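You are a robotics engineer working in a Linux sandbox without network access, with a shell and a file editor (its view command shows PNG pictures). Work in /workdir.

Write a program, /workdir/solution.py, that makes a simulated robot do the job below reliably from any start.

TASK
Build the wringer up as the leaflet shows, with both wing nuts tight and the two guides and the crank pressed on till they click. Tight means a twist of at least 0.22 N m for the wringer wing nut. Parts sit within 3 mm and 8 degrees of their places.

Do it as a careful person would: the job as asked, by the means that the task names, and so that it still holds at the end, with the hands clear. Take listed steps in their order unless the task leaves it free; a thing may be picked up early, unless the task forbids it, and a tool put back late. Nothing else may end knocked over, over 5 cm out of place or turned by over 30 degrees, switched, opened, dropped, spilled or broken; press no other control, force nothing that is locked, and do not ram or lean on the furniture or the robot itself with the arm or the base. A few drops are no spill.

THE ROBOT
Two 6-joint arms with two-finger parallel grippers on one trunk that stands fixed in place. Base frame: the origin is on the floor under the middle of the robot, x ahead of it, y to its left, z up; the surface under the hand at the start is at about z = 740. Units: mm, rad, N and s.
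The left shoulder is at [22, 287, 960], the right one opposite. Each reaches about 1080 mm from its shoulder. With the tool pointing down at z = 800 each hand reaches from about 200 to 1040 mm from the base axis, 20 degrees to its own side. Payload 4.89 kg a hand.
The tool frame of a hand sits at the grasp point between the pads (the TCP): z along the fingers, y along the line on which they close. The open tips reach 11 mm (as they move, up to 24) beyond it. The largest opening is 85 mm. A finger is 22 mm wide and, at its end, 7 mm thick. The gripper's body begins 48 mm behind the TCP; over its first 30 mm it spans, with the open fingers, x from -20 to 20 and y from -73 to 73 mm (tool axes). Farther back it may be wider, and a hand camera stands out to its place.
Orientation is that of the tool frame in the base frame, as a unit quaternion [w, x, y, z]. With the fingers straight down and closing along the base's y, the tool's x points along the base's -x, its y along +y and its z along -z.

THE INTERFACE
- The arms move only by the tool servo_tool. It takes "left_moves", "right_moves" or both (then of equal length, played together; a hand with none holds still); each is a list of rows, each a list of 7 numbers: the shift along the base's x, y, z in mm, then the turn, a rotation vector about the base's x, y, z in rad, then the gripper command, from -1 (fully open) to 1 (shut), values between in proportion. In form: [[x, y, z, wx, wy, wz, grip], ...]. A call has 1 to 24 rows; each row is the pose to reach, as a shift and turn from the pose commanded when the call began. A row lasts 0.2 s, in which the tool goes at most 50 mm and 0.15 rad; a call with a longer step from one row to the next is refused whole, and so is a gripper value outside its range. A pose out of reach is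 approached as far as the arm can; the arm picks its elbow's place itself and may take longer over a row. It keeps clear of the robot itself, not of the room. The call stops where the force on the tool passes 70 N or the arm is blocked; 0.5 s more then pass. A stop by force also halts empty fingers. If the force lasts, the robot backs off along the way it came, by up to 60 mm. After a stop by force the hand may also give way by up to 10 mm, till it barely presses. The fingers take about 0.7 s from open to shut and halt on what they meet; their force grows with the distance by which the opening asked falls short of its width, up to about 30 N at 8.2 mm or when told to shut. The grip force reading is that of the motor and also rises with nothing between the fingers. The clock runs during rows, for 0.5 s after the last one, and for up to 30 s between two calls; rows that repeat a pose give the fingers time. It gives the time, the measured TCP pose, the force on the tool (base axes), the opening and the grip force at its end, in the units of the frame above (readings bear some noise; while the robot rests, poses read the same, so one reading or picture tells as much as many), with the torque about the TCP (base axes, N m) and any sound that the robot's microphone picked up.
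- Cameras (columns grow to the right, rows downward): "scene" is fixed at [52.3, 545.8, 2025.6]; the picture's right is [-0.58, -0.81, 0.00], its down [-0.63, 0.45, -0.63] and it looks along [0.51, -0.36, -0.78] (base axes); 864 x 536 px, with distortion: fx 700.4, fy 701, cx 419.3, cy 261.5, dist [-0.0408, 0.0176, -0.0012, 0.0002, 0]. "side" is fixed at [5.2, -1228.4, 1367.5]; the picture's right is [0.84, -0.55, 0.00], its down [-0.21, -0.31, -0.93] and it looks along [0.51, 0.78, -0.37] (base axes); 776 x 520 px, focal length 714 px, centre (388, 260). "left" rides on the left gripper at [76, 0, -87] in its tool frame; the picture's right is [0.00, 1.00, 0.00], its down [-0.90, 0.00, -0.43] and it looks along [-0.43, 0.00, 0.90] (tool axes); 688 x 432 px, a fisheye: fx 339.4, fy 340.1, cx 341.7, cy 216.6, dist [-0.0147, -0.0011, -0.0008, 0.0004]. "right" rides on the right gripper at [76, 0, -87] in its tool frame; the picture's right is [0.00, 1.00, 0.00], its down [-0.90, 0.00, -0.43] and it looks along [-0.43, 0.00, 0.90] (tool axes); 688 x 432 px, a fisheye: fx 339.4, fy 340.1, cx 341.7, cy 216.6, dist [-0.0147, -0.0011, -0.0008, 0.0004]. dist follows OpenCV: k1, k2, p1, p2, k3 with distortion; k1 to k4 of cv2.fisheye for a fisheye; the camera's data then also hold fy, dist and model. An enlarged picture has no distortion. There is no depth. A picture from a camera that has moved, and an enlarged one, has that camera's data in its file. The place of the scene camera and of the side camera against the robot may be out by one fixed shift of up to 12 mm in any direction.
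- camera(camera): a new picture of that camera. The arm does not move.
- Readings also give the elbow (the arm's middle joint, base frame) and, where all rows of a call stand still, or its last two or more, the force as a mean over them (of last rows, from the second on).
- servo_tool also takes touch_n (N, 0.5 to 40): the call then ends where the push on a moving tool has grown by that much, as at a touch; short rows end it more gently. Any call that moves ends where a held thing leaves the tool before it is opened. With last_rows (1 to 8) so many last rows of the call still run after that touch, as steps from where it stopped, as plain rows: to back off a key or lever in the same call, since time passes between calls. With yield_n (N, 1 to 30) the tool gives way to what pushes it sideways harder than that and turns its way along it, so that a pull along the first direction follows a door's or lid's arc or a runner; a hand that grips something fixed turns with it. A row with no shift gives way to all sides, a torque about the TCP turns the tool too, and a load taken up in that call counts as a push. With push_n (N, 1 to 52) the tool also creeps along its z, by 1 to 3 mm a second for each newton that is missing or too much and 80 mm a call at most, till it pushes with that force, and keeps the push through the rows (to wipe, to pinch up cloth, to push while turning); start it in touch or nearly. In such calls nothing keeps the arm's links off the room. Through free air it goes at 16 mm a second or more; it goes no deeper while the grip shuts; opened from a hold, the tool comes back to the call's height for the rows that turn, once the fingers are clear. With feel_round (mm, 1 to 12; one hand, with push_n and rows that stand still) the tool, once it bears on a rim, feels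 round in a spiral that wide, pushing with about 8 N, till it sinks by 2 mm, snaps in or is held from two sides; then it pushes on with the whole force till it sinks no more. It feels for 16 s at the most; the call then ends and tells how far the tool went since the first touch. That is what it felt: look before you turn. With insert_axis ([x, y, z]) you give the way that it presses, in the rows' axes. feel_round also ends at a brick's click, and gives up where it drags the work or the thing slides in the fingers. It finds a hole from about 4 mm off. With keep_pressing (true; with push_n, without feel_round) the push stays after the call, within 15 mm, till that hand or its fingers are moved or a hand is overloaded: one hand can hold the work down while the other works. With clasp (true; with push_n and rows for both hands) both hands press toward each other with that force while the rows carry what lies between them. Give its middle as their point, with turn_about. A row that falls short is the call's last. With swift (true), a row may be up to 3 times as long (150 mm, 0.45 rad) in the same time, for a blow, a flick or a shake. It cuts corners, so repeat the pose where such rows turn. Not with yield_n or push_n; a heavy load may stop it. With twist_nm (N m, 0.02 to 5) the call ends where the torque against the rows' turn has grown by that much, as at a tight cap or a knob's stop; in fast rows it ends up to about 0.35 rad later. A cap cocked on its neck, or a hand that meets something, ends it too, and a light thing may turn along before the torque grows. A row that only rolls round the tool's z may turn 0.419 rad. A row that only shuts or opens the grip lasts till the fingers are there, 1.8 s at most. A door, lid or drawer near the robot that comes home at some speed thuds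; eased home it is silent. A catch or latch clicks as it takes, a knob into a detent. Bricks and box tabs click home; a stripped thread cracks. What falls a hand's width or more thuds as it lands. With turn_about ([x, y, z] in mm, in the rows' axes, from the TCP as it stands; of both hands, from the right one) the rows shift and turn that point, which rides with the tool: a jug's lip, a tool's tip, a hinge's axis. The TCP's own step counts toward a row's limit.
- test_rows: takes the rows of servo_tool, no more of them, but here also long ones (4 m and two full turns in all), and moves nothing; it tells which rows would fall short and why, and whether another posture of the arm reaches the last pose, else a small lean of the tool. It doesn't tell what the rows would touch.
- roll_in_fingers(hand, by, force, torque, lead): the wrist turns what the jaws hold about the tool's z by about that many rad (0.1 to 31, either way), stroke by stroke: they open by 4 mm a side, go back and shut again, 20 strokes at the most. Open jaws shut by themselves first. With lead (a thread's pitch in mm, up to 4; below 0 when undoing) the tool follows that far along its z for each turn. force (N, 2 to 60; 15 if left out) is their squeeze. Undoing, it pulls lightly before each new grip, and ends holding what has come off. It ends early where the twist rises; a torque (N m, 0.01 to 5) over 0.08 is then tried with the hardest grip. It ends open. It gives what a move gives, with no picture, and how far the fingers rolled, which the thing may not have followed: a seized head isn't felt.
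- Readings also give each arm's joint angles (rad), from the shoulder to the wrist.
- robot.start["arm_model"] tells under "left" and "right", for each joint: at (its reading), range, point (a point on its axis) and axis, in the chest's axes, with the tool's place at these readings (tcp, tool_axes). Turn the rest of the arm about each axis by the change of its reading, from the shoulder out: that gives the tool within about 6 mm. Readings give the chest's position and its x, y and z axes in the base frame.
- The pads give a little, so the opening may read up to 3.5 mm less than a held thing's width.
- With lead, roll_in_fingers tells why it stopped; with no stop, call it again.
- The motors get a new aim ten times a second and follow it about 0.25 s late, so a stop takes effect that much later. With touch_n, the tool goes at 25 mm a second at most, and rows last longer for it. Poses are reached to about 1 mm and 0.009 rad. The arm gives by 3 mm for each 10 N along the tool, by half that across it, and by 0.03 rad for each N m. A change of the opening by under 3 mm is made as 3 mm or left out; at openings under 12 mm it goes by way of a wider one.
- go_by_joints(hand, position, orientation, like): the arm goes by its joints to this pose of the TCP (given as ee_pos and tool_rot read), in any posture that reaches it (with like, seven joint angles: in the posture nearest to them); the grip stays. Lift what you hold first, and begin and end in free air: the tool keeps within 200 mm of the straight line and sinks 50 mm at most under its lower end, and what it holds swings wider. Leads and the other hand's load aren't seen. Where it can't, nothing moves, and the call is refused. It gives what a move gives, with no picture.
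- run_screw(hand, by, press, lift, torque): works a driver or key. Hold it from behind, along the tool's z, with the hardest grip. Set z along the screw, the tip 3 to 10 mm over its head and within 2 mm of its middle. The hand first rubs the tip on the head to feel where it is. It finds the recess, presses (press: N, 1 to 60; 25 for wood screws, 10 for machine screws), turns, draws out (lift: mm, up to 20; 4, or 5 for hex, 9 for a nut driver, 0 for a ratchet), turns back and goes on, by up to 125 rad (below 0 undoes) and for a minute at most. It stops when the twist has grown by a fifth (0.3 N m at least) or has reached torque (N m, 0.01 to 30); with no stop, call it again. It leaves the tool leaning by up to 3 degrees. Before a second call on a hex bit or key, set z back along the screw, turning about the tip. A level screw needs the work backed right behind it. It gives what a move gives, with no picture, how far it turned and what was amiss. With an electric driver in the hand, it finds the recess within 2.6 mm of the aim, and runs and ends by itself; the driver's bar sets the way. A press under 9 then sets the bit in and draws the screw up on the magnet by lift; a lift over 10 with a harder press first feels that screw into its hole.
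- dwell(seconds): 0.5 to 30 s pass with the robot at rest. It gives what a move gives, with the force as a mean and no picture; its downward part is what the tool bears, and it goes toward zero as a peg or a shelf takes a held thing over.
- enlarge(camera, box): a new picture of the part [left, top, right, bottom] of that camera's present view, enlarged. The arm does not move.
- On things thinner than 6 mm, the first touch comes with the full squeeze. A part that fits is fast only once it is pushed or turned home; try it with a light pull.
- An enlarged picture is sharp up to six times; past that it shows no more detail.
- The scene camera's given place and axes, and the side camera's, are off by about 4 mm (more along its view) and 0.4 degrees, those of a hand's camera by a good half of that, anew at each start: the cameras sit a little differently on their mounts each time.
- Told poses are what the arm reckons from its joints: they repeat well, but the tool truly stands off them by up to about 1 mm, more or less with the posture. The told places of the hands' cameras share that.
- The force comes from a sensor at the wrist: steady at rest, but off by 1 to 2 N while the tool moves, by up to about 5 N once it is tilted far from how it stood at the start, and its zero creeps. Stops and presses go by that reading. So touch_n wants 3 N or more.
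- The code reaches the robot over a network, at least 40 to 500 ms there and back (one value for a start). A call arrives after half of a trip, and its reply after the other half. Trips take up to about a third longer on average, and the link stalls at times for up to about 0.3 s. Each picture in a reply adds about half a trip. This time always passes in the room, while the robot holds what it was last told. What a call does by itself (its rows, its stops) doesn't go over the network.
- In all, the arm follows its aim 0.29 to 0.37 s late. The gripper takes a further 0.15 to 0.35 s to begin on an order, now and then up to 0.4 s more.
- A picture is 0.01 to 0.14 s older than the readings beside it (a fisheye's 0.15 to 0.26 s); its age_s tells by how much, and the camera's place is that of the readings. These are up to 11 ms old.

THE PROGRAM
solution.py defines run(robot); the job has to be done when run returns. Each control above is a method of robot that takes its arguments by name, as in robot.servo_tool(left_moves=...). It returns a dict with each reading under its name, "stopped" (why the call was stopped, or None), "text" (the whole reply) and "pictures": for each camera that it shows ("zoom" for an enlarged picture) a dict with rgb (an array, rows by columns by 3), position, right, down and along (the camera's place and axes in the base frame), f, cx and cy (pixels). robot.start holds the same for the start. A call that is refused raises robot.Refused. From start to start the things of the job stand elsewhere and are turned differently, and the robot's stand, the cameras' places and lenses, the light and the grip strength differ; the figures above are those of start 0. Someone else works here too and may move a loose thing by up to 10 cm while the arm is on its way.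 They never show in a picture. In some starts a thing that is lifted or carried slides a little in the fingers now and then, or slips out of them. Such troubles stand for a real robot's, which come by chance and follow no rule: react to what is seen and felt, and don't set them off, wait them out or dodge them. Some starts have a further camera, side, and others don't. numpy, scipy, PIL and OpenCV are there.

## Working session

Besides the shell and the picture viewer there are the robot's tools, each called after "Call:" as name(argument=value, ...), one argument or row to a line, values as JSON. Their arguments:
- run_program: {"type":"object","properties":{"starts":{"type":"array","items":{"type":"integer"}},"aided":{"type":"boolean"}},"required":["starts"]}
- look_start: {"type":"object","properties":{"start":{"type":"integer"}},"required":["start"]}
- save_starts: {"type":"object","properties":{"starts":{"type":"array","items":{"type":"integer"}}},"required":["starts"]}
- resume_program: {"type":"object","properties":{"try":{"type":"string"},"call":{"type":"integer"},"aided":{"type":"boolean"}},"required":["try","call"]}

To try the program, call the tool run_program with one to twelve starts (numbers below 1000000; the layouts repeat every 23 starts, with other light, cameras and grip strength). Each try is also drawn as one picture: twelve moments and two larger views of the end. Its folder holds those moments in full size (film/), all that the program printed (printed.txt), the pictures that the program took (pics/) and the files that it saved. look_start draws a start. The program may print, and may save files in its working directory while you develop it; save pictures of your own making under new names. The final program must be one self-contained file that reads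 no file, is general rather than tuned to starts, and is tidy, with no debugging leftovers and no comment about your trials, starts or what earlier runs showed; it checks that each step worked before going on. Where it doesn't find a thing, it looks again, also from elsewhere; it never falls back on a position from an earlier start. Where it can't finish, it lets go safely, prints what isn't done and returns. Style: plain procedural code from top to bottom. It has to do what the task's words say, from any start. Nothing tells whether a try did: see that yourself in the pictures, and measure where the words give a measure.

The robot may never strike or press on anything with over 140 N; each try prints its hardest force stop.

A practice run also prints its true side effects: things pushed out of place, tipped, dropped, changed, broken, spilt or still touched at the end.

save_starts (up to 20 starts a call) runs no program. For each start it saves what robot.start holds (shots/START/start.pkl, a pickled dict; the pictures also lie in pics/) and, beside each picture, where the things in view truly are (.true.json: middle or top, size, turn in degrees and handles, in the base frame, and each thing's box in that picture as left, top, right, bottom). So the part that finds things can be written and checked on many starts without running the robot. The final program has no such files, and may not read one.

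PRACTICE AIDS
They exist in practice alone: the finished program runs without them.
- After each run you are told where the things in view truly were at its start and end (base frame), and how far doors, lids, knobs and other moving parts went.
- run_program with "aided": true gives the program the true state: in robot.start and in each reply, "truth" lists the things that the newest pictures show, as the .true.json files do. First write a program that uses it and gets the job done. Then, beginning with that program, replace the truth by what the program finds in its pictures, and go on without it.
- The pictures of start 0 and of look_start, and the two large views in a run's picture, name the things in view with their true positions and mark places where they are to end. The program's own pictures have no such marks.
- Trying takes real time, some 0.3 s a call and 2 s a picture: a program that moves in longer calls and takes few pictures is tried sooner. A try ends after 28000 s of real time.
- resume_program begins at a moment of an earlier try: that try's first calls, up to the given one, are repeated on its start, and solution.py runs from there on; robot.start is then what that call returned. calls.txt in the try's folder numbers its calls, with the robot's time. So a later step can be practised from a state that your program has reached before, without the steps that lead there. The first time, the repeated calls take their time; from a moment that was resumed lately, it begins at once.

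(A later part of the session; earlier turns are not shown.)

```bash
cd /workdir; cat dev/src/04_vision.py dev/src/05_moves.py
```

```text
# ---------------------------------------------------------------- pictures

def camera_pose(shot):
    u, _, vt = np.linalg.svd(np.c_[shot["right"], shot["down"], shot["along"]])
    return pose(u @ vt, shot["position"])


def picture(arm, shot):
    """An enlarged picture with its pose, and its colours told against those of the table."""
    told = pose(camera_pose(shot)[:3, :3], arm.tool[:3, 3]) @ shift(*-inv(arm.mount)[:3, 3])
    rgb = cv2.GaussianBlur(shot["rgb"][..., :3].astype(np.float32), (0, 0), 1.0)
    r, g, b = np.moveaxis(np.log(rgb + 12), 2, 0)
    tint = np.dstack([(r + g + b) / 3, r - g - 0.45 * (g - b), g - b])
    some = tint[::4, ::4][rgb[::4, ::4].max(2) < 250]
    if arm.table_tint is None:
        yellowish = some[(some[:, 0] > 4.3) & (abs(some[:, 1]) < 0.1) & (some[:, 2] > 0.08)]
        table = np.median(yellowish if len(yellowish) else some, axis=0)
        if len(yellowish) > 0.15 * len(some):
            arm.table_tint = table
    else:
        table = arm.table_tint
    for _ in range(2):
        alike = some[(abs(some - table) < (0.6, 0.045, 0.06)).all(1)]
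        if len(alike) > 0.1 * len(some):
            table = np.median(alike, axis=0)
    return Record(told=told, eye=told @ arm.camera_error, f=shot["f"],
                  centre=np.array([shot["cx"], shot["cy"]]) - 0.4, size=np.array(rgb.shape[1::-1]),
                  tint=tint - table, lab=cv2.cvtColor(rgb / 255, cv2.COLOR_RGB2Lab),
                  tool=arm.tool, opening=arm.opening)


def likeness(tint, colour):
    """How well each pixel fits the colour, from 0 to 1."""
    def over(value, limit, width):
        return np.clip((value - limit) / width + 0.5, 0, 1)

    light, red, yellow = np.moveaxis(tint, -1, 0)
    if colour == GREEN:
        return over(-red, 0.17, 0.2) * over(-yellow, -0.3, 0.1)
    if colour == WOOD:
        return over(yellow + 0.7 * red, 0.09, 0.07) * over(-yellow, -0.38, 0.1) * over(-abs(red - 0.05), -0.09, 0.05)
    if colour == BROWN:
        return over(red - 0.2 * yellow, 0.105, 0.07) * over(-red, -0.45, 0.1) * over(-light, 0.2, 0.2)
    if colour == SHINY:
        return np.full_like(light, 0.7)
    if colour == BRASS:
        return over(yellow + 0.2 * np.maximum(light, 0), 0.28, 0.2)
    if colour == RED:
        return over(red, 0.4, 0.25)
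    plain = over(-abs(red), -0.095, 0.06)
    if colour == BLACK:
        grey = over(-yellow, 0.06, 0.06) * over(-light, 0.25, 0.25)
        return plain * np.maximum(grey, over(-light, 1.0, 0.3) * over(-yellow, -0.08, 0.06))
    if colour == STEEL:
        return plain * over(-yellow, 0.08, 0.08) * over(light, -1.1, 0.3)
    if colour == CREAM:
        pale = plain * over(-yellow, -0.08, 0.06) * over(light, -1.1, 0.3)
        return pale * (0.45 + 0.55 * over(0.25 * light - yellow, 0.07, 0.06))
    return plain * over(-abs(yellow), -0.09, 0.04) * over(light, -0.9, 0.2)


def project(pic, points):
    """Pixels of points that are given in the camera's axes."""
    return points[..., :2] / np.maximum(points[..., 2:], 5) * pic.f + pic.centre


def pixels(pic, points):
    return project(pic, apply(inv(pic.eye), points))


def on_level(pic, uv, z):
    """Where the rays of these pixels meet the level z."""
    uv = np.atleast_2d(uv)
    rays = np.c_[(uv - pic.centre) / pic.f, np.ones(len(uv))] @ pic.eye[:3, :3].T
    return pic.eye[:3, 3] + rays * (z - pic.eye[2, 3]) / np.minimum(rays[:, 2:], -1e-3)


def hand_things(tool, opening):
    return [thing("palm", tool)] + [thing(kind, tool @ T) for T in finger_poses(opening) for kind in ("pad", "finger")]


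def polygons(pic, item):
    """The bodies of a thing as the picture shows them: (colour, polygon), the farthest first."""
    form, T = SHAPES[item.kind], inv(pic.eye) @ item.pose
    bodies = sorted(zip(form.colours, (apply(T, hull) for hull in form.hulls)), key=lambda b: -norm(b[1].mean(0)))
    return [(colour, cv2.convexHull(project(pic, points).astype(np.float32))[:, 0])
            for colour, points in bodies if points[:, 2].max() > 5]


def fill(image, polygon, value):
    cv2.fillConvexPoly(image, np.round(polygon * 16).astype(np.int32), int(value), cv2.LINE_8, 4)


def covered(pic, items, grow=0):
    """The mask of the pixels that these things cover."""
    mask = np.zeros(pic.size[::-1], np.uint8)
    for item in items:
        for _, polygon in polygons(pic, item):
            fill(mask, polygon, 1)
    return cv2.dilate(mask, np.ones((2 * grow + 1,) * 2)) > 0


def hidden(points, eye, form):
    """Which of the points the shape hides from the eye, all in the shape's axes."""
    rays = unit(eye - points)
    out = np.zeros(len(points), bool)
    near = np.flatnonzero(norm(np.cross(form.middle - points, rays), axis=1) < form.radius)
    for planes in form.planes if len(near) else ():
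        slope = rays[near] @ planes[:, :3].T + 1e-9
        t = -(points[near] @ planes[:, :3].T + planes[:, 3] + 0.05) / slope
        leave = np.minimum(np.where(slope > 0, t, 1e9).min(1), norm(eye - points[near], axis=1))
        out[near] |= leave > np.where(slope < 0, t, 0).max(1).clip(0)
    return out


def in_view(pic, points, things):
    """Which of the points lie in the picture with none of the things before them."""
    seen = apply(inv(pic.eye), points)
    uv = project(pic, seen)
    free = (uv > 4).all(1) & (uv < pic.size - 5).all(1) & (seen[:, 2] > 20)
    for item in things:
        M = inv(item.pose)
        free[free] = ~hidden(apply(M, points[free]), apply(M, pic.eye[:3, 3]), SHAPES[item.kind])
    return free


def outline(pic, kind, T, others):
    """The visible outline of a shape at T in the camera's axes: points, pixels, outward normals, colours."""
    form = SHAPES[kind]
    sight = inv(T)[:3, 3] - form.points
    i = np.flatnonzero(((sight * form.face1).sum(1) * (sight * form.face2).sum(1) < 0) & (form.colour != SHINY))
    i = i[in_view(pic, apply(pic.eye @ T, form.points[i]), [thing(kind, pic.eye @ T)] + others)]
    points = form.points[i]
    uv = project(pic, apply(T, points))
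    normal = unit(project(pic, apply(T, points + 0.1 * form.along[i])) - uv)[:, ::-1] * (1, -1)
    outward = project(pic, apply(T, points + 0.1 * (form.face1[i] + form.face2[i]))) - uv
    return points, uv, normal * np.sign((normal * outward).sum(1))[:, None], form.colour[i]


def find_edges(pic, uv, normal, colours, reach):
    """How far along each normal the body's colour ends, and how clear that edge is."""
    gap = int(np.clip(reach.mean(), 5, 8))
    steps = np.arange(-np.ceil(reach.max()) - gap / 2, np.ceil(reach.max()) + gap / 2 + 0.1, 0.5)
    tint = lab = 0
    for aside in (-1.5, 0, 1.5):
        at = (uv + aside * normal[:, ::-1] * (1, -1))[:, None] + steps[:, None] * normal[:, None]
        at = at.astype(np.float32)
        tint = tint + cv2.remap(pic.tint, at, None, cv2.INTER_LINEAR, borderMode=cv2.BORDER_REPLICATE) / 3
        lab = lab + cv2.remap(pic.lab, at, None, cv2.INTER_LINEAR, borderMode=cv2.BORDER_REPLICATE) / 3
    like = np.zeros(tint.shape[:2])
    for colour in set(colours):
        like[colours == colour] = likeness(tint[colours == colour], colour)
    slope = norm((lab[:, gap + 2:2 - gap] - lab[:, gap - 2:-gap - 2]) * (0.5, 1, 1), axis=2)
    inner, outer = like[:, :-2 * gap], like[:, 2 * gap:]
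    merit = np.sqrt(slope) * np.maximum(inner - outer, 0.5 * np.minimum(inner, 0.5) * (colours == CREAM)[:, None])
    steps = steps[gap:-gap]
    peak = (slope >= np.roll(slope, 1, 1)) & (slope > np.roll(slope, -1, 1))
    peak[:, [0, -1]] = False
    best = (merit * peak * np.exp(-(steps / reach[:, None]) ** 2)).argmax(1).clip(1, len(steps) - 2)
    row = np.arange(len(uv))
    a, b, c = (slope[row, best + k] for k in (-1, 0, 1))
    offset = steps[best] + 0.25 * ((a - c) / (a + c - 2 * b - 1e-6)).clip(-1, 1)
    return offset, ((merit * peak)[row, best] / 0.7 - 0.2).clip(0, 1)


def adjust(sightings, spread, reaches, start=None):
    """Fits unknowns of the given spread so that outlines fall on the pictures' edges.

    A sighting is (picture, kind, function from the unknowns to the pose in the camera's axes,
    things that may hide it). Gives the unknowns and the share of the outlines that agrees.
    """
    spread = np.array(spread, float)
    x = np.zeros(len(spread)) if start is None else start.copy()
    agree = [0]
    for reach in reaches:
        normal_matrix, pull, agree = np.eye(len(x)), -x / spread, []
        for pic, kind, placed, others in sightings:
            T = placed(x)
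            points, uv, normal, colours = outline(pic, kind, T, others)
            if len(points) < 5:
                continue
            scale = pic.f / apply(T, points)[:, 2]
            span = np.minimum(reach * scale + 2, 60)
            offset, weight = find_edges(pic, uv, normal, colours, span)
            agree += list((weight > 0.2) & (abs(offset) < 1 + 0.5 * scale))
            weight = weight / (1 + (offset / (0.5 * span)) ** 2) / (1.5 + 0.3 * scale)
            J = np.array([((project(pic, apply(placed(x + 1e-3 * step), points)) - uv) * normal).sum(1) * 1e3
                          for step in np.diag(spread)]) * weight
            normal_matrix += J @ J.T
            pull = pull + J @ (offset * weight)
        x += spread * np.linalg.solve(normal_matrix, pull)
    return x, sum(agree) / max(len(agree), 20)


def refine(pics, item, others, spread, reaches=(4, 3, 2, 1.2, 0.7, 0.5), axes=np.eye(4)):
    """The pose near the thing's that fits the pictures best. The spread is along the given axes."""
    about = pose(axes[:3, :3], middle(item))
    rest = inv(about) @ item.pose
    sightings = [(pic, item.kind, lambda x, M=inv(pic.eye) @ about: M @ motion(x) @ rest,
                  others + hand_things(pic.tool, pic.opening)) for pic in pics]
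    x, agree = adjust(sightings, spread, reaches)
    return about @ motion(x) @ rest, agree


def blind_mask(pic, others):
    return covered(pic, others + hand_things(pic.tool, pic.opening), 2)


def colour_match(pic, item, others):
    """The share of the thing that is in plain view, and the share of that which has its colours."""
    form, likes = SHAPES[item.kind], []
    for colour, points in zip(form.colours, form.inner):
        points = apply(item.pose, points)
        u, v = pixels(pic, points[in_view(pic, points, others + hand_things(pic.tool, pic.opening))]).astype(int).T
        likes += list(likeness(pic.tint[v, u], colour))
    return len(likes) / sum(map(len, form.inner)), sum(likes) / max(len(likes), 1)


def match_poses(pic, kind, guesses, reach, blind):
    """Slides each guess over the picture by up to reach mm. Gives (score, pose), the best first."""
    form = SHAPES[kind]
    centre = apply(guesses[0], form.middle)
    cell = np.clip(form.radius / 24, 1, max(2.5, form.radius / 60))
    zoom = min(1, apply(inv(pic.eye), centre)[2] / pic.f / cell)
    slack = int(reach / cell) + 2
    drawn = [[(c, (p + 0.5) * zoom - 0.5) for c, p in polygons(pic, thing(kind, T))] for T in guesses]
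    every = np.vstack([p for bodies in drawn for _, p in bodies]).clip(-pic.size * zoom, 2 * pic.size * zoom)
    low = np.floor(every.min(0)) - 5
    size = (every.max(0) + 6 - low).astype(int)
    crop = np.c_[np.eye(2), slack - low]

    def shrunk(image):
        small = cv2.resize(image.astype(np.float32), None, fx=zoom, fy=zoom, interpolation=cv2.INTER_AREA)
        return cv2.warpAffine(small, crop, tuple(size + 2 * slack), flags=cv2.INTER_NEAREST)

    free = shrunk(~blind)
    like = {colour: shrunk(likeness(pic.tint, colour) * ~blind) for colour in set(form.colours)}
    found = []
    for T, bodies in zip(guesses, drawn):
        labels = np.zeros(size[::-1], np.uint8)
        for colour, polygon in bodies:
            fill(labels, polygon - low, colour)
        inside = (labels > 0).astype(np.float32)
        score = -0.7 * cv2.matchTemplate(free, inside, cv2.TM_CCORR)
        for colour in like:
            body = (labels == colour).astype(np.float32)
            rim = cv2.dilate(body, np.ones((7, 7))) * (1 - inside)
            score += cv2.matchTemplate(like[colour], 1.7 * body - 0.7 * rim, cv2.TM_CCORR)
        _, top, _, at = cv2.minMaxLoc(score)
        old = apply(T, form.middle)
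        new = on_level(pic, pixels(pic, old) + (np.array(at) - slack) / zoom, old[2])[0]
        found.append((top / max(inside.sum(), 1), shift(*(new - old)) @ T))
    return sorted(found, key=lambda entry: -entry[0])


def propped(pic, item, others):
    """The thing's pose, moved along the line of sight till it just bears on the table or on other things."""
    back = unit(pic.eye[:3, 3] - middle(item))
    for distance in range(-12, 60):
        T = shift(*back * distance) @ item.pose
        balls = placed_balls(T, SHAPES[item.kind].balls)
        if balls[:, 2].min() > world.table_z - 0.5 and gaps(balls, others, 1).min() > -1.5:
            return T
    return item.pose


def rated(pic, kind, T, others, leaning=False):
    """Fits a guess to the picture. Gives a score from 0 to 1, and the thing."""
    form = SHAPES[kind]
    wide = max(3, form.radius / 12)
    reaches = (wide, wide, wide / 2, 1.5, 1, 0.6)
    for _ in range(2 if leaning else 0):
        T, _ = refine([pic], thing(kind, propped(pic, thing(kind, T), others)), others, LEANING, reaches)
        T = propped(pic, thing(kind, T), others)
    T, agree = refine([pic], thing(kind, T), others, ON_TABLE, reaches)
    share, match = colour_match(pic, thing(kind, T), others)
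    overlap = np.mean(gaps(placed_balls(T, form.balls), others, 1) < -1)
    return (agree + match) / 2 * min(1, share / 0.7) - min(0.25, 2 * overlap), thing(kind, T, [pic] * leaning)


def best_of(*entries):
    return max(entries, key=lambda entry: entry[0], default=(0, None))


def recognise(pic, kinds, uv, reach, others):
    """The thing of one of these kinds that lies near the pixel, with its score."""
    blind = blind_mask(pic, [other for other in others if other.kind not in ("rack", "frame")])
    results = []
    for kind in kinds:
        form, found = SHAPES[kind], []
        for rest, yaws, doubt in RESTS[kind]:
            height = world.table_z + apply(rest, form.middle)[2]
            x, y, _ = on_level(pic, uv, height)[0]
            guesses = [shift(x, y, world.table_z) @ turn("z", yaw) @ rest for yaw in yaws]
            found += [(score - doubt, doubt, T) for score, T in match_poses(pic, kind, guesses, reach, blind)[:3]]
        found.sort(key=lambda entry: -entry[0])
        for score, doubt, T in found[:8]:
            if score > max(0.15, found[0][0] - 0.2):
                T = match_poses(pic, kind, [T], reach / 2, blind)[0][1]
                score, item = rated(pic, kind, T, others)
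                results.append((score - doubt, item))
    results.sort(key=lambda entry: -entry[0])
    if world.surveyed and best_of(*results)[0] < 0.75:
        for _, item in results[:5]:
            score, item = rated(pic, item.kind, item.pose, others, True)
            results.append((score - (0.15 if gap(item, others) < 5 else 0.3), item))
    return best_of(*results)


def long_end_right(pic, roller):
    """Whether the picture shows the cream roller's long axle at the end where its pose has it."""
    votes = 0
    for side in SIDES:
        line = apply(roller.pose, [(0, 0, side * z) for z in range(AXLE_END - 21, AXLE_END - 4)])
        aside = unit(np.cross(roller.pose[:3, 2], line[0] - pic.eye[:3, 3]))
        strip = line[:, None] + np.linspace(-8, 8, 17)[:, None] * aside
        if in_view(pic, strip.reshape(-1, 3), hand_things(pic.tool, pic.opening) + [world.frame]).all():
            bands = np.median(cv2.remap(pic.tint, pixels(pic, strip).astype(np.float32), None, cv2.INTER_LINEAR), axis=0)
            votes += side * (norm(np.diff(bands, axis=0), axis=1).sum() - 0.8)
    return votes >= 0


def over_table(points):
    return ((points[..., :2] > world.table[0] + 6) & (points[..., :2] < world.table[1] - 6)).all(-1)


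def patches(pic, colour, known, least):
    """Areas and middle pixels of the patches of a colour on the table that no known thing explains."""
    rows, columns = np.indices(known[::4, ::4].shape) * 4
    inside = over_table(on_level(pic, np.c_[columns.ravel(), rows.ravel()], world.table_z)).reshape(rows.shape)
    table = cv2.resize(inside.astype(np.uint8), tuple(pic.size), interpolation=cv2.INTER_NEAREST)
    mask = table & (likeness(pic.tint, colour) > 0.5) & ~known
    mask = cv2.morphologyEx(cv2.morphologyEx(mask, cv2.MORPH_OPEN, np.ones((3, 3))), cv2.MORPH_CLOSE, np.ones((5, 5)))
    found = []
    for left, top, width, height, area in cv2.connectedComponentsWithStats(mask)[2][1:]:
        uv = np.array([left + width / 2, top + height / 2])
        scale = pic.f / apply(inv(pic.eye), on_level(pic, uv, world.table_z))[0, 2]
        if area / scale ** 2 > least:
            found.append((area / scale ** 2, uv))
    return sorted(found, key=lambda entry: -entry[0])




# ---------------------------------------------------------------- moves

class Setback(Exception):
    """A step did not work out; the part has to be looked for and tried anew."""


class DeadEnd(Setback):
    """A setback after all ways have been tried."""


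def note(reply):
    """Takes over the readings of a reply."""
    for arm in world.arms:
        if arm.name + "_ee_pos" in reply:
            w, x, y, z = reply[arm.name + "_tool_rot"]
            arm.tool = pose(Rotation.from_quat([x, y, z, w]).as_matrix(), reply[arm.name + "_ee_pos"])
            arm.opening = reply[arm.name + "_opening"]
            arm.force = np.array(reply[arm.name + "_ft_force"])
            arm.torque = np.array(reply[arm.name + "_ft_torque"])
    for sound in re.findall(r"snap|click|pop", "".join(re.findall(r"heard:.*", reply["text"]))):
        world.clicked = sound != "pop"
    return reply


def play(arm, poses, bearing=False, **options):
    """Plays poses as rows, and keeps track of the pose that is commanded.

    The tool only stands near that pose, and is held off it while it bears on something.
    """
    rows = [[*map(float, between(arm.aim, T)), arm.jaws] for T in poses]
    reply = note(world.robot.servo_tool(**{arm.name + "_moves": rows}, **options))
    world.knocks += bool(re.search("passed its limit|blocked", reply["stopped"] or ""))
    if "row's line" in (reply["stopped"] or ""):
        passed = [nudged(A, between(A, B) * share) for A, B in zip([arm.aim] + poses, poses)
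                  for share in np.linspace(0, 1, 200 // len(poses))]
        arm.aim = min(passed, key=lambda T: remoteness(T, arm.tool))
    elif reply["stopped"] or "push_n" in options:
        arm.aim = arm.tool
    else:
        trust = 0 if bearing else 0.15 if remoteness(poses[-1], arm.tool) < 2.2 else 1
        arm.aim = nudged(poses[-1], trust * between(poses[-1], arm.tool))
    if arm.load and (arm.opening < max(2, arm.load.shut - 9) or "left the tool" in reply["text"]):
        kind, arm.load, world.last_seen = arm.load.kind, None, arm.tool[:3, 3]
        raise Setback(f"the {kind} slipped out of the fingers")
    return reply


def follow(arm, way, pace=1.0, **options):
    """Moves the tool through these poses till something stops it, and slowly after a knock. Gives the last reply."""
    steps, pace = [arm.aim], min(pace, 0.15) if world.knocks else pace
    for T in way:
        last, gap = steps[-1], between(steps[-1], T)
        count = int(max(norm(gap[:3]) / 46, norm(gap[3:]) / 0.135) / pace) + 1
        steps += [nudged(last, gap * (k + 1) / count) for k in range(count)]
    reply = play(arm, steps[1:23], **options)
    if "left the tool" in reply["text"]:
        return follow(arm, steps[np.argmin([remoteness(T, arm.tool) for T in steps[:23]]):], pace, **options)
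    return follow(arm, steps[23:], pace, **options) if steps[23:] and not reply["stopped"] else reply


def bring(arm, poses, pace=1.0, **options):
    """Moves the load through these poses."""
    return follow(arm, [T @ inv(arm.load.grip) for T in poses], pace, **options)


def set_jaws(arm, opening):
    arm.jaws = float(np.clip(1 - opening / 42.5, -1, 1))
    return play(arm, [arm.aim], True)


def rise(arm, level, pace=0.5):
    return follow(arm, way_up(arm, arm.tool, level, arm.load)[1:], pace)


def clear_levels(arm, line):
    """For each pose of a line, the level over which it and those before it are clear of all that is known."""
    level, levels = 20 if world.surveyed else OVER_ALL, []
    for T in line:
        while level < OVER_ALL:
            column = way_up(arm, raised(arm, T, level, arm.load), OVER_ALL, arm.load)[::2]
            if room_along(arm, column, arm.opening if arm.load else 70, world.things, arm.load) > 25:
                break
            level += 25
        levels.append(level)
    return levels


def fall_harm(spots):
    """How bad it is if a load falls on these spots.

    It may leave the table, get out of reach in or behind the frame, or set another part rolling.
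    """
    def near(things, reach):
        return 1 - gaps(np.c_[spots, np.tile((world.table_z + 8, 0), (len(spots), 1))], things, reach).clip(0) / reach

    edge = np.minimum(spots - world.table[0], world.table[1] - spots).min(1)
    x, y = (spots - world.frame.pose[:2, 3]).T
    rolling = [item for item in loose() if len(SYMMETRIES[item.kind]) > 2 and abs(item.pose[2, 2]) < 0.5]
    return (1 + 40 * np.exp(-edge / 45) + 12 * (1.5 + x / 70).clip(0, 1) * (3.5 - abs(y) / 60).clip(0, 1) + (x - 100).clip(0) / 20
            + 2 * near(world.things, 50) + 10 * near(rolling, 90))


def lane(start, end):
    """The corners of the line over the table along which a load is best carried."""
    low, high = np.minimum(start, end) - 150, np.maximum(start, end) + 150
    cells = np.moveaxis(np.mgrid[low[0]:high[0]:10, low[1]:high[1]:10], 0, -1)
    harm = fall_harm(cells.reshape(-1, 2)).reshape(cells.shape[:2])
    spots = np.vstack([start, end, cells[1::3, 1::5].reshape(-1, 2)])
    passed = np.round((np.linspace(spots[:, None], spots, 20) - low) / 10).astype(int).clip(0, np.array(harm.shape) - 1)
    lengths = norm(spots[:, None] - spots, axis=2)
    legs = lengths * harm[passed[..., 0], passed[..., 1]].mean(0) + 40 * (lengths > 0)
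    i, j = np.unravel_index((legs[0, :, None] + legs + legs[1]).argmin(), legs.shape)
    return spots[[0, i, j, 1]]


def carrying_line(arm, goal):
    """Poses deep under the lane to the goal, in which the hand turns evenly on the way."""
    centre = arm.load.grip @ np.r_[SHAPES[arm.load.kind].middle, 1]
    corners = lane((arm.tool @ centre)[:2], (goal @ centre)[:2])
    gone = np.cumsum(np.r_[0, norm(np.diff(corners, axis=0), axis=1) + 1e-3])
    a, b, line = posture(arm, arm.tool), posture(arm, goal), []
    for share in np.linspace(0, 1, int(np.hypot(gone[-1] / 35, norm(b[3:] - a[3:]) / 7)) + 2):
        q, spot = a + (b - a) * share, [np.interp(share * gone[-1], gone, values) for values in corners.T]
        for _ in range(3):
            q[:2] = posture(arm, shift(*spot - (tool_at(arm, q) @ centre)[:2]) @ tool_at(arm, q))[:2]
        line.append(shift(z=-400) @ tool_at(arm, q))
    return line


def route(arm, goal):
    """A way to the goal that keeps clear of all that is known. A load is kept low, so that it can't fall far."""
    a, b = posture(arm, arm.tool), posture(arm, goal)
    count = int(norm((b - a) / (2.5, 40, 50, 7, 7, 7))) + 2
    line = carrying_line(arm, goal) if arm.load else [tool_at(arm, q) for q in np.linspace(a, b, count)]
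    levels = maximum_filter1d(np.minimum(clear_levels(arm, line), clear_levels(arm, line[::-1])[::-1]), 3)
    up, down = way_up(arm, arm.tool, levels[0], arm.load), way_up(arm, goal, levels[-1], arm.load)
    return up[1:-1] + [raised(arm, T, level, arm.load) for T, level in zip(line, levels)] + down[-2::-1]


def travel(arm, goal, opening=None):
    """Goes to the goal through free air, with the other arm out of the way, and sets the jaws up there."""
    for other in world.arms:
        if other is not arm:
            park(other)
    arm.parked = False
    way = route(arm, goal)
    if opening is not None and abs(opening - arm.opening) > 1.5:
        top = int(np.argmax([T[2, 3] for T in way])) + 1
        follow(arm, way[:top])
        set_jaws(arm, opening)
        way = way[top - 1:]
    if stopped := follow(arm, way, 0.7 if arm.load else 1)["stopped"]:
        raise Setback(stopped)


def park(arm):
    if not arm.parked:
        follow(arm, route(arm, tool_at(arm, (arm.side * 45, 350, 420, 0, 0, 0))))
        arm.parked = True
```

```bash
cd /workdir; cat dev/src/06_survey.py dev/src/08_handle.py dev/src/09_fit.py
```

```text
# ---------------------------------------------------------------- finding things

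COUNTS = {"trough": 1, "axle block": 2, "cream roller": 1, "red roller": 1, "pressure block": 2, "spring": 2,
          "yoke": 1, "wing nut": 2, "feed board": 1, "guide": 2, "crank": 1}

LOOK_ALIKE = ["spring", "guide"]

# A colour, what a patch of it may be, and the least and the largest area of such a patch.
CLUES = [(RED, ["red roller"], 1500, 2e4), (CREAM, ["cream roller", "trough"], 1500, 3e4),
         (GREEN, ["yoke"], 1500, 2e4), (GREEN, ["crank"], 300, 4000),
         (WOOD, ["feed board"], 1500, 2e4), (WOOD, ["pressure block"], 300, 5000), (BROWN, ["axle block"], 400, 7000),
         (BRASS, ["wing nut"], 60, 1200), (BLACK, LOOK_ALIKE, 120, 2000), (STEEL, ["trough"], 1500, 3e4)]


def snap(arm, item=None, margin=12):
    """A picture from the hand's camera: a wide one, or one enlarged round a thing."""
    centre, half = np.array([arm.lens.size[0] / 2, 0]), 0.45 * arm.lens.size[1]
    if item:
        points = apply(item.pose, SHAPES[item.kind].corners)[:, None] + margin * np.vstack([np.eye(3), -np.eye(3)])
        seen = apply(inv(arm.tool @ arm.mount), points.reshape(-1, 3))
        angle = np.arctan2(norm(seen[:, :2], axis=1), seen[:, 2])
        uv = (arm.lens.centre + arm.lens.f * angle[:, None] * unit(seen[:, :2])).clip(0, arm.lens.size)
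        centre, half = (uv.min(0) + uv.max(0)) / 2, np.clip(np.ptp(uv, axis=0).max() / 2, 50, arm.lens.size[1] / 2)
    centre = centre.clip(half, arm.lens.size - half)
    reply = note(world.robot.enlarge(camera=arm.name, box=[int(v) for v in (*(centre - half), *(centre + half))]))
    return picture(arm, reply["pictures"]["zoom"])


def carried(arm):
    return thing(arm.load.kind, arm.tool @ arm.load.grip)


def besides(item=None):
    """All things but this one, with what the hands carry."""
    return [other for other in world.things if other is not item] + [carried(arm) for arm in world.arms if arm.load]


def forget(item):
    world.things = [other for other in world.things if other is not item]
    world.last_seen = middle(item)


def loose(kind=None):
    return [item for item in world.things if item.kind in HOLDS and not item.fitted and kind in (None, item.kind)]


def lacks(kind):
    return sum(item.kind == kind for item in besides()) < COUNTS[kind]


def missing():
    return [kind for kind in HOLDS if lacks(kind)]


def lookouts(height=560):
    """Arms with poses from which their cameras see the whole depth of the table."""
    return [(arm, raised(arm, shift(635, arm.side * y, world.table_z + height) @ turn("y", -12) @ DOWN, 0))
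            for arm in world.arms for y in (140, 480, 820)]


def frame_views(arm):
    """Poses from which the hand's camera sees the frame from different sides."""
    aim = apply(world.frame.pose, (0, 0, 90))
    heading = np.degrees(np.arctan2(*(aim - arm.base)[1::-1]))
    return [raised(arm, shift(*aim) @ turn("z", heading) @ turn("y", -pitch) @ turn("x", sway) @ turn("z", roll)
                   @ DOWN @ shift(25, 0, -285), OVER_ALL)
            for pitch, sway, roll in ((50, 0, -135), (15, -25, -80), (0, 0, 0), (15, 25, 80), (50, 0, 135))]


def find_table(views):
    """The corners of the table top."""
    grid = np.dstack([*np.mgrid[300:1500:5, -1400:1400:5], np.full((240, 560), world.table_z)])
    plain = np.zeros(grid.shape[:2], np.uint8)
    for pic in views:
        like = likeness(pic.tint, TABLE).astype(np.float32) * ~blind_mask(pic, [])
        plain |= cv2.remap(like, pixels(pic, grid).astype(np.float32), None, cv2.INTER_LINEAR) > 0.5
    _, labels, stats, _ = cv2.connectedComponentsWithStats(cv2.morphologyEx(plain, cv2.MORPH_OPEN, np.ones((7, 7))))
    top = grid[(labels > 0) & (stats[labels, cv2.CC_STAT_AREA] > 1000)][:, :2]
    return np.percentile(top, (0.2, 99.8), axis=0)


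def find_large(kind, colour, views):
    """The best match for a large thing in the wide views."""
    found = [recognise(pic, [kind], uv, SHAPES[kind].radius, world.things)
             for pic in views for _, uv in patches(pic, colour, blind_mask(pic, world.things), 12000)[:2]]
    score, item = best_of(*found)
    return item if score > 0.4 else None


def calibrate(frame, views):
    """How a hand camera truly sits, and the frame's pose, from views of the frame."""
    sightings = [(pic, "frame", lambda x, pic=pic, k=12 + 6 * k:
                  inv(pic.told @ motion(x[:6] + x[k:k + 6])) @ frame.pose @ motion(x[6:12]),
                  hand_things(pic.tool, pic.opening)) for k, pic in enumerate(views)]
    spread = [3] * 3 + [0.004] * 3 + [10, 10, 0.1, 0.0005, 0.0005, 0.05] + ([0.3] * 3 + [0.0005] * 3) * len(views)
    x, agree = adjust(sightings, spread, (8, 5, 4, 3, 2, 1, 0.6, 0.4))
    return motion(x[:6]), frame.pose @ motion(x[6:12]), agree


def measure(arm, item):
    """Measures a loose thing anew, and forgets it if it is no longer there or turns out to be another.

    Of a small part that lies against something, it is enough to find the colours.
    """
    kind, pic, others = item.kind, snap(arm, item, 20), besides(item)
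    if colour_match(pic, item, others)[0] < 0.25:
        return
    views = item.views[-2:] + [pic]
    T, agree = refine(views, item, others, LEANING if item.views else ON_TABLE, (6, 4, 3, 2, 1.2, 0.7, 0.5))
    found = thing(kind, T, views if item.views else ())
    if agree < 0.75 and not small(item):
        leaning, better = refine(views, found, others, LEANING, (10, 10, 6, 4, 3, 2, 1.2, 0.7, 0.5))
        if better > agree + 0.15:
            T, agree, found = leaning, better, thing(kind, leaning, views)
    trust = 0.08 * (apart(kind, T, item.pose) < 3) if item.sure and kind != "wing nut" else -0.15
    score = (agree + colour_match(pic, found, others)[1]) / 2 + trust
    if score < 0.8:
        kinds = LOOK_ALIKE if kind in LOOK_ALIKE else [kind]
        score, found = best_of((score, found), recognise(pic, kinds, pixels(pic, middle(item)), 25, others))
    if score < 0.6 and small(item) and gap(item, others) < 6:
        match, T = match_poses(pic, kind, [item.pose], 20, blind_mask(pic, []))[0]
        score, found = best_of((score, found), (match + 0.15, thing(kind, T, [pic])))
    if score < 0.45 or found.kind != kind:
        forget(item)
        if score > 0.75 and lacks(found.kind):
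            world.things.append(found)
        raise Setback(f"the {kind} is not where it was")
    T = found.pose if kind != "cream roller" or long_end_right(pic, found) else found.pose @ DOWN
    T = min(T @ SYMMETRIES[kind], key=lambda S: apart(kind, S, item.pose))
    if len(SYMMETRIES[kind]) > 2:
        T = T @ turn("z", np.degrees(between(UPRIGHT, inv(T) @ item.pose)[5]))
    item.pose, item.views = T, found.views


def explained(pic, colour):
    """The mask of the pixels where known things may show this colour. Parts may lie on the frame's base."""
    known = [item for item in besides() if item is not world.frame or colour in (GREEN, BLACK, STEEL, CREAM)]
    return blind_mask(pic, [item for item in known if item.kind != "rack" or colour in (WOOD, BROWN, BRASS)])


def add_rack():
    """Notes the rack, which stands under the two rollers."""
    rollers = loose("red roller") + loose("cream roller")
    if len(rollers) == 2 and not any(item.kind == "rack" for item in world.things):
        (x0, y0), (x1, y1) = (roller.pose[:2, 3] for roller in rollers)
        yaw = np.degrees(np.arctan2(y1 - y0, x1 - x0))
        world.things.append(thing("rack", shift((x0 + x1) / 2, (y0 + y1) / 2, world.table_z) @ turn("z", yaw)))


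def look_around(arm, least_score=0.66):
    """Forgets loose things that are gone from the camera's view, and adds missing ones that are in it."""
    pic = snap(arm)
    for item in loose():
        share, match = colour_match(pic, item, besides(item))
        if share > 0.6 and match < 0.35:
            forget(item)
    for colour, kinds, least, most in CLUES:
        for area, uv in patches(pic, colour, explained(pic, colour), least)[:8] if any(map(lacks, kinds)) else ():
            if area > most or not any(map(lacks, kinds)) or covered(pic, loose())[int(uv[1]), int(uv[0])]:
                continue
            spot, radius = on_level(pic, uv, world.table_z + 12)[0], SHAPES[kinds[0]].radius
            close = snap(arm, thing("wing nut", shift(*spot)), 1.4 * radius)
            score, item = recognise(close, kinds, pixels(close, spot), max(15, 0.7 * radius), besides())
            if score > least_score and lacks(item.kind) and over_table(middle(item)):
                item.sure = score > 0.87
                world.things.append(item)
                add_rack()
                if item.kind == "cream roller" and not long_end_right(snap(arm, item, 35), item):
                    item.pose = item.pose @ DOWN


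def make_sure(item):
    """Takes a closer look at a thing that was not clearly seen."""
    arm = min(world.arms, key=lambda arm: norm(middle(item) - arm.base))
    heading = np.degrees(np.arctan2(*(middle(item) - arm.base)[1::-1]))
    view = shift(*middle(item)) @ turn("z", heading) @ turn("y", -22) @ DOWN @ shift(z=-170)
    low = raised(arm, view, 150)
    travel(arm, low if room_along(arm, way_up(arm, low, OVER_ALL), 85, world.things) > 25 else raised(arm, view, OVER_ALL), 85)
    try:
        measure(arm, item)
        item.sure = True
    except Setback as setback:
        print(setback)


def search(least_score=0.66):
    """Looks for what is missing, first where a thing was last seen and then from elsewhere."""
    views = [(arm, T) for arm, T in lookouts() if world.table[0, 1] - 100 < T[1, 3] < world.table[1, 1] + 100]
    views.sort(key=lambda view: abs(view[1][1, 3] - world.last_seen[1]))
    for arm, T in views + [(arm, T) for arm in world.arms for T in frame_views(arm)]:
        travel(arm, T, 85)
        look_around(arm, least_score)
        for item in loose():
            if not item.sure:
                make_sure(item)
        if not missing():
            break
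    world.unfound = missing()


def find_frame(height):
    """Finds the table, the frame and the leaflet from that height, and how the hand cameras truly sit."""
    world.things, views = [], []
    for arm, T in lookouts(height):
        travel(arm, T)
        views.append(snap(arm))
    world.table = find_table(views)
    world.frame = find_large("frame", GREEN, views)
    if not world.frame:
        raise Setback("the frame is not in sight")
    world.things.append(world.frame)
    world.things += filter(None, [find_large("leaflet", STEEL, views)])
    for arm in world.arms[::-1]:
        views = []
        for T in frame_views(arm):
            travel(arm, T)
            views.append(snap(arm, world.frame))
        arm.camera_error, arm.frame, agree = calibrate(world.frame, views)
        if agree < 0.4:
            raise Setback("the frame is not clearly seen")
        world.frame.pose = arm.frame
    world.frame.pose = nudged(world.arms[0].frame, between(world.arms[0].frame, world.arms[1].frame) / 2)


def survey():
    """Finds the frame and the parts. Tells whether the work can begin."""
    for height in (560, 490, 620):
        try:
            find_frame(height)
            world.last_seen = apply(world.frame.pose, (0, 400, 0))
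            search()
            world.surveyed = True
            break
        except Setback as setback:
            print(setback)
    return world.surveyed


# ---------------------------------------------------------------- picking up and putting down

def edge_field(pic):
    """The direction of the edges at each pixel near the fingers, whichever side of them is the lighter."""
    per_mm = pic.f / 115
    smooth = cv2.GaussianBlur(pic.lab, (0, 0), 0.2 * per_mm)
    gx, gy = (cv2.Sobel(smooth, -1, *order) * per_mm / 8 for order in ((1, 0), (0, 1)))
    energy = (gx * gx + gy * gy).sum(2) + 1e-6
    scale = np.sqrt(energy * (cv2.GaussianBlur(energy, (0, 0), 1.5 * per_mm) + 4))
    field = np.dstack([(gx * gx - gy * gy).sum(2) / scale, 2 * (gx * gy).sum(2) / scale]).astype(np.float32)
    return field - cv2.GaussianBlur(field, (0, 0), 1.5 * per_mm)


def looks(pic, field, marks):
    """How the picture looks at these points, which are given in the camera's axes."""
    return unit(cv2.remap(field, project(pic, marks).astype(np.float32), None, cv2.INTER_LINEAR).ravel())


def take_over(arm, item, step):
    """Makes a part that the jaws have just shut on the arm's load, and notes how it looks in them."""
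    forget(item)
    level = turn("z", np.degrees(np.arctan2(-arm.tool[0, 1], arm.tool[1, 1])))
    source = item.pose @ step.grasp @ inv(step.hold.tool)
    held = thing(item.kind, arm.tool @ inv(step.hold.tool))
    held.pose = shift(*across(middle(thing(item.kind, source)) - middle(held), arm.tool[:3, 1])) @ held.pose
    pic = snap(arm, held)
    reaches = (6, 4, 3, 2, 1, 0.6, 0.4)[0 if apart(item.kind, source, item.pose) > 1 else 2:]
    held.pose, _ = refine([pic], held, world.things, (3, 1, 0.02, 0.01, 0.0003, 0.02), reaches, level)
    points = apply(held.pose, SHAPES[item.kind].points)
    points = apply(inv(pic.eye), points[in_view(pic, points, [held] + hand_things(pic.tool, pic.opening))])
    marks = points[:, None] + [(x, y, 0) for x, y in product(np.linspace(-1, 1, 7), repeat=2)]
    arm.load = Record(kind=item.kind, grip=inv(arm.tool) @ held.pose, hold=step.hold, shut=arm.opening,
                      marks=marks, look=looks(pic, edge_field(pic), marks), source=shift(z=2.5) @ source)


def measure_load(arm):
    """Measures how far the load has slid in the fingers since it was last looked at."""
    load, pic = arm.load, snap(arm, carried(arm))
    field, up = edge_field(pic), pic.eye[2, :3]
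    score, sunk = max((load.look @ looks(pic, field, load.marks - d * up) - 0.1 * (d != 0), d) for d in np.arange(-5, 14, 0.25))
    if score < 0.1:
        raise Setback(f"the {load.kind} does not lie in the fingers as it should")
    load.grip, load.marks = shift(*-sunk * arm.tool[2, :3]) @ load.grip, load.marks - sunk * up
    load.look = unit(load.look + looks(pic, field, load.marks))


def has_room(arm, tool, opening, item=None):
    """Whether the hand can still come down to that pose."""
    others = [other for other in world.things if other is not item]
    return (np.hypot(*posture(arm, tool)[1:3]) < STRETCH + 1.5
            and room_along(arm, way_off(arm, tool, 105), opening, others, arm.load) > 0.5)


def come_down(item, step):
    """Brings the empty hand to its pose at the part, and measures the part on the way."""
    arm, planned = step.arm, item.pose
    world.tried.append(planned @ step.grasp)
    travel(arm, way_off(arm, planned @ step.grasp, 105)[-1], step.opening)
    look_around(arm)
    if not any(other is item for other in world.things):
        raise Setback(f"the {item.kind} is not where it was")
    for short in (1,) if step.rough else (4, 0):
        measure(arm, item)
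        if step.rough and item.views:
            item.pose = shift(*middle(item) - middle(thing(item.kind, planned))) @ planned
        if apart(item.kind, planned, item.pose) > 7 or norm(planned[2, :3] - item.pose[2, :3]) > 0.2:
            raise Setback(f"the {item.kind} lies otherwise than planned for")
        goal = shift(z=short) @ item.pose @ step.grasp
        if short and not has_room(arm, item.pose @ step.grasp, step.opening, item):
            raise Setback(f"there is no room to get at the {item.kind}")
        follow(arm, way_off(arm, goal, 105)[::-1] if short else [goal], touch_n=5)
        if norm(between(arm.tool, goal)[:3]) > 3:
            raise Setback(f"the fingers met something on the way to the {item.kind}")


def shove(item, step):
    """Pushes a part over the table to where it can be taken."""
    come_down(item, step)
    follow(step.arm, [shift(*step.stroke) @ step.arm.aim], 0.1, touch_n=6)
    forget(item)
    follow(step.arm, [shift(*unit(step.stroke) * -8) @ step.arm.aim], 0.2)


def pick(item, step):
    arm = step.arm
    come_down(item, step)
    set_jaws(arm, 0)
    if not (arm.opening > 2.5 if step.rough else -5 < arm.opening - step.hold.width < 2.5):
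        set_jaws(arm, step.opening)
        raise Setback(f"the fingers did not get the {item.kind}")
    take_over(arm, item, step)
    if stopped := follow(arm, way_off(arm, arm.tool, 20, arm.load)[1:], 0.4)["stopped"]:
        raise Setback(stopped)


def let_go(arm, play=JAW_PLAY):
    """Opens the jaws a little. Gives the thing that they held."""
    item = carried(arm)
    set_jaws(arm, arm.load.hold.width + play)
    world.things.append(item)
    arm.load = None
    return item


def set_down(arm, goal):
    """Lowers the load till it touches the table, lets go, and sees how it came to lie.

    A finger that is under the part is drawn out sideways, which lets the part down on its foot.
    """
    height = apply(goal, SHAPES[arm.load.kind].corners)[:, 2].min() - world.table_z
    for push in (3, 5):
        if carried(arm).pose[2, 3] > goal[2, 3] + 3.5 - height:
            follow(arm, [shift(z=-3.5 - height) @ goal @ inv(arm.load.grip)], 0.05, touch_n=push)
    hold, under = arm.load.hold, abs(arm.tool[2, 1]) > 0.75
    item = let_go(arm, 6 if under else JAW_PLAY)
    if under:
        follow(arm, [shift(*-22 * unit(arm.tool[:2, 2])) @ arm.tool], 0.1)
        goal = goal @ hold.tool @ inv(hold.standing)
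    item.pose = shift(z=-2.5) @ goal
    rise(arm, 105)
    measure(arm, item)


def put(arm, goal):
    travel(arm, raised(arm, goal @ inv(arm.load.grip), 20, arm.load))
    measure_load(arm)
    look_around(arm)
    if not has_room(arm, goal @ inv(arm.load.grip), arm.load.hold.width + JAW_PLAY):
        raise Setback(f"there is no room to put the {arm.load.kind} down")
    set_down(arm, goal)


def put_back(arm):
    """Sets a load down where it came from."""
    travel(arm, raised(arm, arm.load.source @ inv(arm.load.grip), 40, arm.load))
    set_down(arm, arm.load.source)


def rake(arm, item, goal, stroke):
    """Pushes a part over the table with the board that the hand holds. The board's stroke ends at the goal."""
    start, planned = shift(*-stroke) @ goal, item.pose
    travel(arm, raised(arm, start @ inv(arm.load.grip), 40, arm.load))
    measure_load(arm)
    measure(arm, item)
    if apart(item.kind, planned, item.pose) > 5:
        raise Setback(f"the {item.kind} lies otherwise than planned for")
    bring(arm, [start], touch_n=5)
    if norm(between(carried(arm).pose, start)[:3]) > 4:
        raise Setback(f"the board met something on the way to the {item.kind}")
    bring(arm, [goal], 0.1, touch_n=6)
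    forget(item)
    world.last_seen = world.last_seen + stroke
    follow(arm, [shift(*unit(stroke) * -8) @ arm.aim], 0.2)
    put_back(arm)


# ---------------------------------------------------------------- fitting

PITCH, TIGHT = 1, 0.35
TOPS = {"feed board": 12, "guide": 32.8, "crank": 26}
CRANK_SAG = 9


def sight_frame(arm):
    """By how much the frame, as the hand's camera sees it from here, stands off its noted pose."""
    others = besides(world.frame) + ([carried(arm)] if arm.load else [])
    T, _ = refine([snap(arm)], thing("frame", arm.frame), others, (0.7, 0.7, 0.02, 0.0002, 0.0002, 0.001), (2, 1.5, 1, 0.6, 0.4))
    return shift(z=world.table_z - T[2, 3]) @ T @ inv(world.frame.pose)


def backed(job, T, distance):
    """T moved along the way out of the seat to that distance from it."""
    return shift(*job.out * (distance - standoff(job, T))) @ T


def aims(job, goal):
    """The goal, and then goals a little to each side of it."""
    u = unit(across(np.array([1.0, 0, 0]), job.out))
    return [goal] + [shift(*radius * (np.cos(angle) * u + np.sin(angle) * np.cross(job.out, u))) @ goal
                     for radius in (0.9, 1.8) for angle in np.arange(0, 6.2, 0.95 / radius)]


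def wiggle(arm, job, aim):
    """Wiggles a long part under a light push, so that both of its ends find their way in."""
    low = inv(world.frame.pose) @ backed(job, aim, standoff(job, carried(arm).pose) - 3.5)
    waves = np.sin(np.linspace(0, 2 * np.pi, 45)[1:, None] * (5, 2, 0, 0, 0, 3)) * (1.3, 2.8, 0, 0, 0, 0.018)
    bring(arm, [world.frame.pose @ nudged(low, wave) for wave in waves], bearing=True)


def slide_in(arm, job, goal):
    """Slides the load to the goal. On a rim it tries a little to each side; where it rubs, it gives way."""
    enough = standoff(job, goal) + (1.3 if job.kind == "trough" else 2)
    pushes = (10, 12, 14) if job.kind == "crank" else (6, 8, 11, 14, 14)
    for aim in aims(job, goal):
        bring(arm, [backed(job, aim, job.entry + 3)], 0.5)
        free = arm.force
        for push in pushes:
            bring(arm, [shift(*job.out * (2 - pushes[0])) @ aim], touch_n=push)
            if standoff(job, carried(arm).pose) > enough and SHAPES[job.kind].radius > 80 and push < 14:
                wiggle(arm, job, aim)
                bring(arm, [shift(*job.out * -4) @ aim], touch_n=push)
            if standoff(job, carried(arm).pose) > enough and job.kind != "crank":
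                measure_load(arm)
            distance = standoff(job, carried(arm).pose)
            if distance <= enough:
                return True
            if distance > job.entry - 3:
                break
            aim = shift(*across(arm.force - free, job.out) / 5) @ aim
    return False


def start_thread(arm, job, goal):
    """Sets the nut on its stud and turns it under a light push, till it stays on against a pull."""
    for aim in aims(job, goal):
        bring(arm, [backed(job, aim, job.entry + 3)] * 3)
        free = arm.force
        bring(arm, [backed(job, aim, job.entry - 7)], 0.03, touch_n=4)
        height = standoff(job, carried(arm).pose)
        for start in (0, 60):
            bring(arm, [backed(job, aim, height - 2) @ turn("z", -start - a) for a in range(0, 61, 6)], bearing=True)
            height = standoff(job, carried(arm).pose)
        bring(arm, [backed(job, aim, height + 3) @ turn("z", -120)] * 3, bearing=True)
        if (free - arm.force) @ job.out > 3:
            bring(arm, [backed(job, aim, height) @ turn("z", -120)], bearing=True)
            return True
    return False


def in_seat(arm, job):
    """Whether the hand's camera sees the job's part in its seat, from here or from elsewhere."""
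    item, others = thing(job.kind, job.seat), besides(job.part)
    for view in [arm.tool] + frame_views(arm)[1:4]:
        if view is not arm.tool:
            travel(arm, view, 85)
        pic = snap(arm, item)
        _, agree = refine([pic], item, others, (1, 1, 2, 0.01, 0.01, 0.01), (3, 2, 1, 0.6))
        share, match = colour_match(pic, item, others)
        if share > 0.1 and agree + match > {"wing nut": 0.55, "crank": 0.6, "cream roller": 1.15}.get(job.kind, 0.85):
            return True
    return False


def note_seated(arm, job, T):
    job.arm, job.part, job.left_at = arm, thing(job.kind, job.seat), T
    job.part.fitted = True
    world.things.append(job.part)


def check_seated(job):
    if not in_seat(job.arm, job):
        forget(job.part)
        job.part = None
        raise Setback(f"the {job.kind} did not stay in its place")


def fit(arm, job, goal):
    """Brings the load before its seat, looks at both, puts it in and lets go."""
    travel(arm, backed(job, goal, clear_of(job)) @ inv(arm.load.grip))
    measure_load(arm)
    if (start_thread if job.kind == "wing nut" else slide_in)(arm, job, sight_frame(arm) @ goal):
        item = let_go(arm, 6)
        forget(item)
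        note_seated(arm, job, item.pose)
    follow(arm, [shift(*job.out * max(clear_of(job), 40)) @ arm.aim], 0.4)
    if arm.load:
        raise DeadEnd(f"the {job.kind} does not go in")
    check_seated(job)


def tighten(job):
    """Runs a nut down its stud. Tells whether it is tight on the yoke."""
    arm = job.arm
    hold = min((hold for hold in HOLDS[job.kind] if hold.fits), key=lambda hold: remoteness(job.left_at @ hold.tool, arm.tool))
    travel(arm, shift(z=30) @ job.left_at @ hold.tool, hold.width + JAW_PLAY)
    follow(arm, [job.left_at @ hold.tool], touch_n=5)
    for _ in range(6):
        reply = note(world.robot.roll_in_fingers(hand=arm.name, by=31, lead=PITCH, torque=TIGHT))
        arm.aim, arm.jaws = arm.tool, 1 - arm.opening / 42.5
        turns = float(re.search(r"fingers rolled: (\S+)", reply["text"])[1]) / (2 * np.pi)
        job.left_at = backed(job, job.left_at, max(0, standoff(job, job.left_at) - turns * PITCH))
        if "torque asked for" in reply["text"]:
            break
    tight = "torque asked for" in reply["text"] and standoff(job, job.left_at) < 2.5
    rise(arm, OVER_ALL)
    if tight:
        world.things.append(thing("wings", job.seat))
    return tight


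def pressing_pose(job):
    """The roomiest pose in which a corner of the shut fingers stands over the part's top."""
    def cost(T):
        way = [shift(*job.out * -d) @ T for d in (12, 5)] + way_up(job.arm, T, OVER_ALL)
        return (strain(job.arm, T) + 1.5 * T[:3, 2] @ job.out + mistrust(T)
                + tightness(room_along(job.arm, way, 0, besides(job.part)), 2)
                + tightness(3 * room_along(job.arm, way[1:], 0, [job.part]), 2))

    poses = [job.seat @ shift(z=TOPS[job.kind] + 15) @ turn("z", heading) @ turn("y", -tilt) @ shift(7.5, 0, -5)
             @ turn("z", flip) @ DOWN @ shift(z=-tip(0))
             for heading, tilt, flip in product(range(0, 360, 30), (15, 22, 30, 38, 45), (0, 180))]
    least, T = min(((cost(T), T) for T in poses if strain(job.arm, T) < np.inf), key=lambda entry: entry[0], default=(np.inf, None))
    if least == np.inf:
        job.arm = next(arm for arm in world.arms if arm is not job.arm)
        raise Setback(f"there is no room to press the {job.kind} home")
    return T


def press(job):
    """Presses on the part with shut fingers. Tells whether the board lies down, or another part has clicked.

    A crank that is let go sags on its axle, so the fingers meet it low and rub it up straight.
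    """
    arm, start = job.arm, pressing_pose(job)
    sag, force = CRANK_SAG * (job.kind == "crank"), 8 if job.kind == "feed board" else 55
    world.tried.append(start)
    rise(arm, 150)
    travel(arm, shift(*job.out * 1.5 * sag) @ shift(z=-sag) @ start, 0)
    free = arm.force
    follow(arm, [shift(*job.out * -15) @ shift(z=-sag) @ start], 0.04, touch_n=4)
    for _ in range(sag // 3):
        follow(arm, [shift(*job.out * -2.7) @ shift(z=3.2) @ arm.aim], 0.03, bearing=True)
    for _ in range(25):
        if not world.clicked and (arm.force - free) @ job.out < force and between(arm.tool, start)[:3] @ job.out < 15:
            follow(arm, [shift(*job.out * -1.5) @ arm.aim], bearing=True)
    proud = 10 - between(arm.tool, start)[:3] @ job.out
    follow(arm, [shift(*job.out * 1.5 * sag) @ start], 0.2)
    rise(arm, OVER_ALL)
    return abs(proud + 1) < 2.5 if job.kind == "feed board" else world.clicked


def secure(job):
    """Tightens a seated part or presses it home, if it needs that."""
    if job.kind == "wing nut":
        job.done = tighten(job)
    else:
        job.done = job.kind not in TOPS or world.clicked or press(job)
    if not job.done:
        check_seated(job)
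        raise Setback(f"the {job.kind} is not home yet")
```

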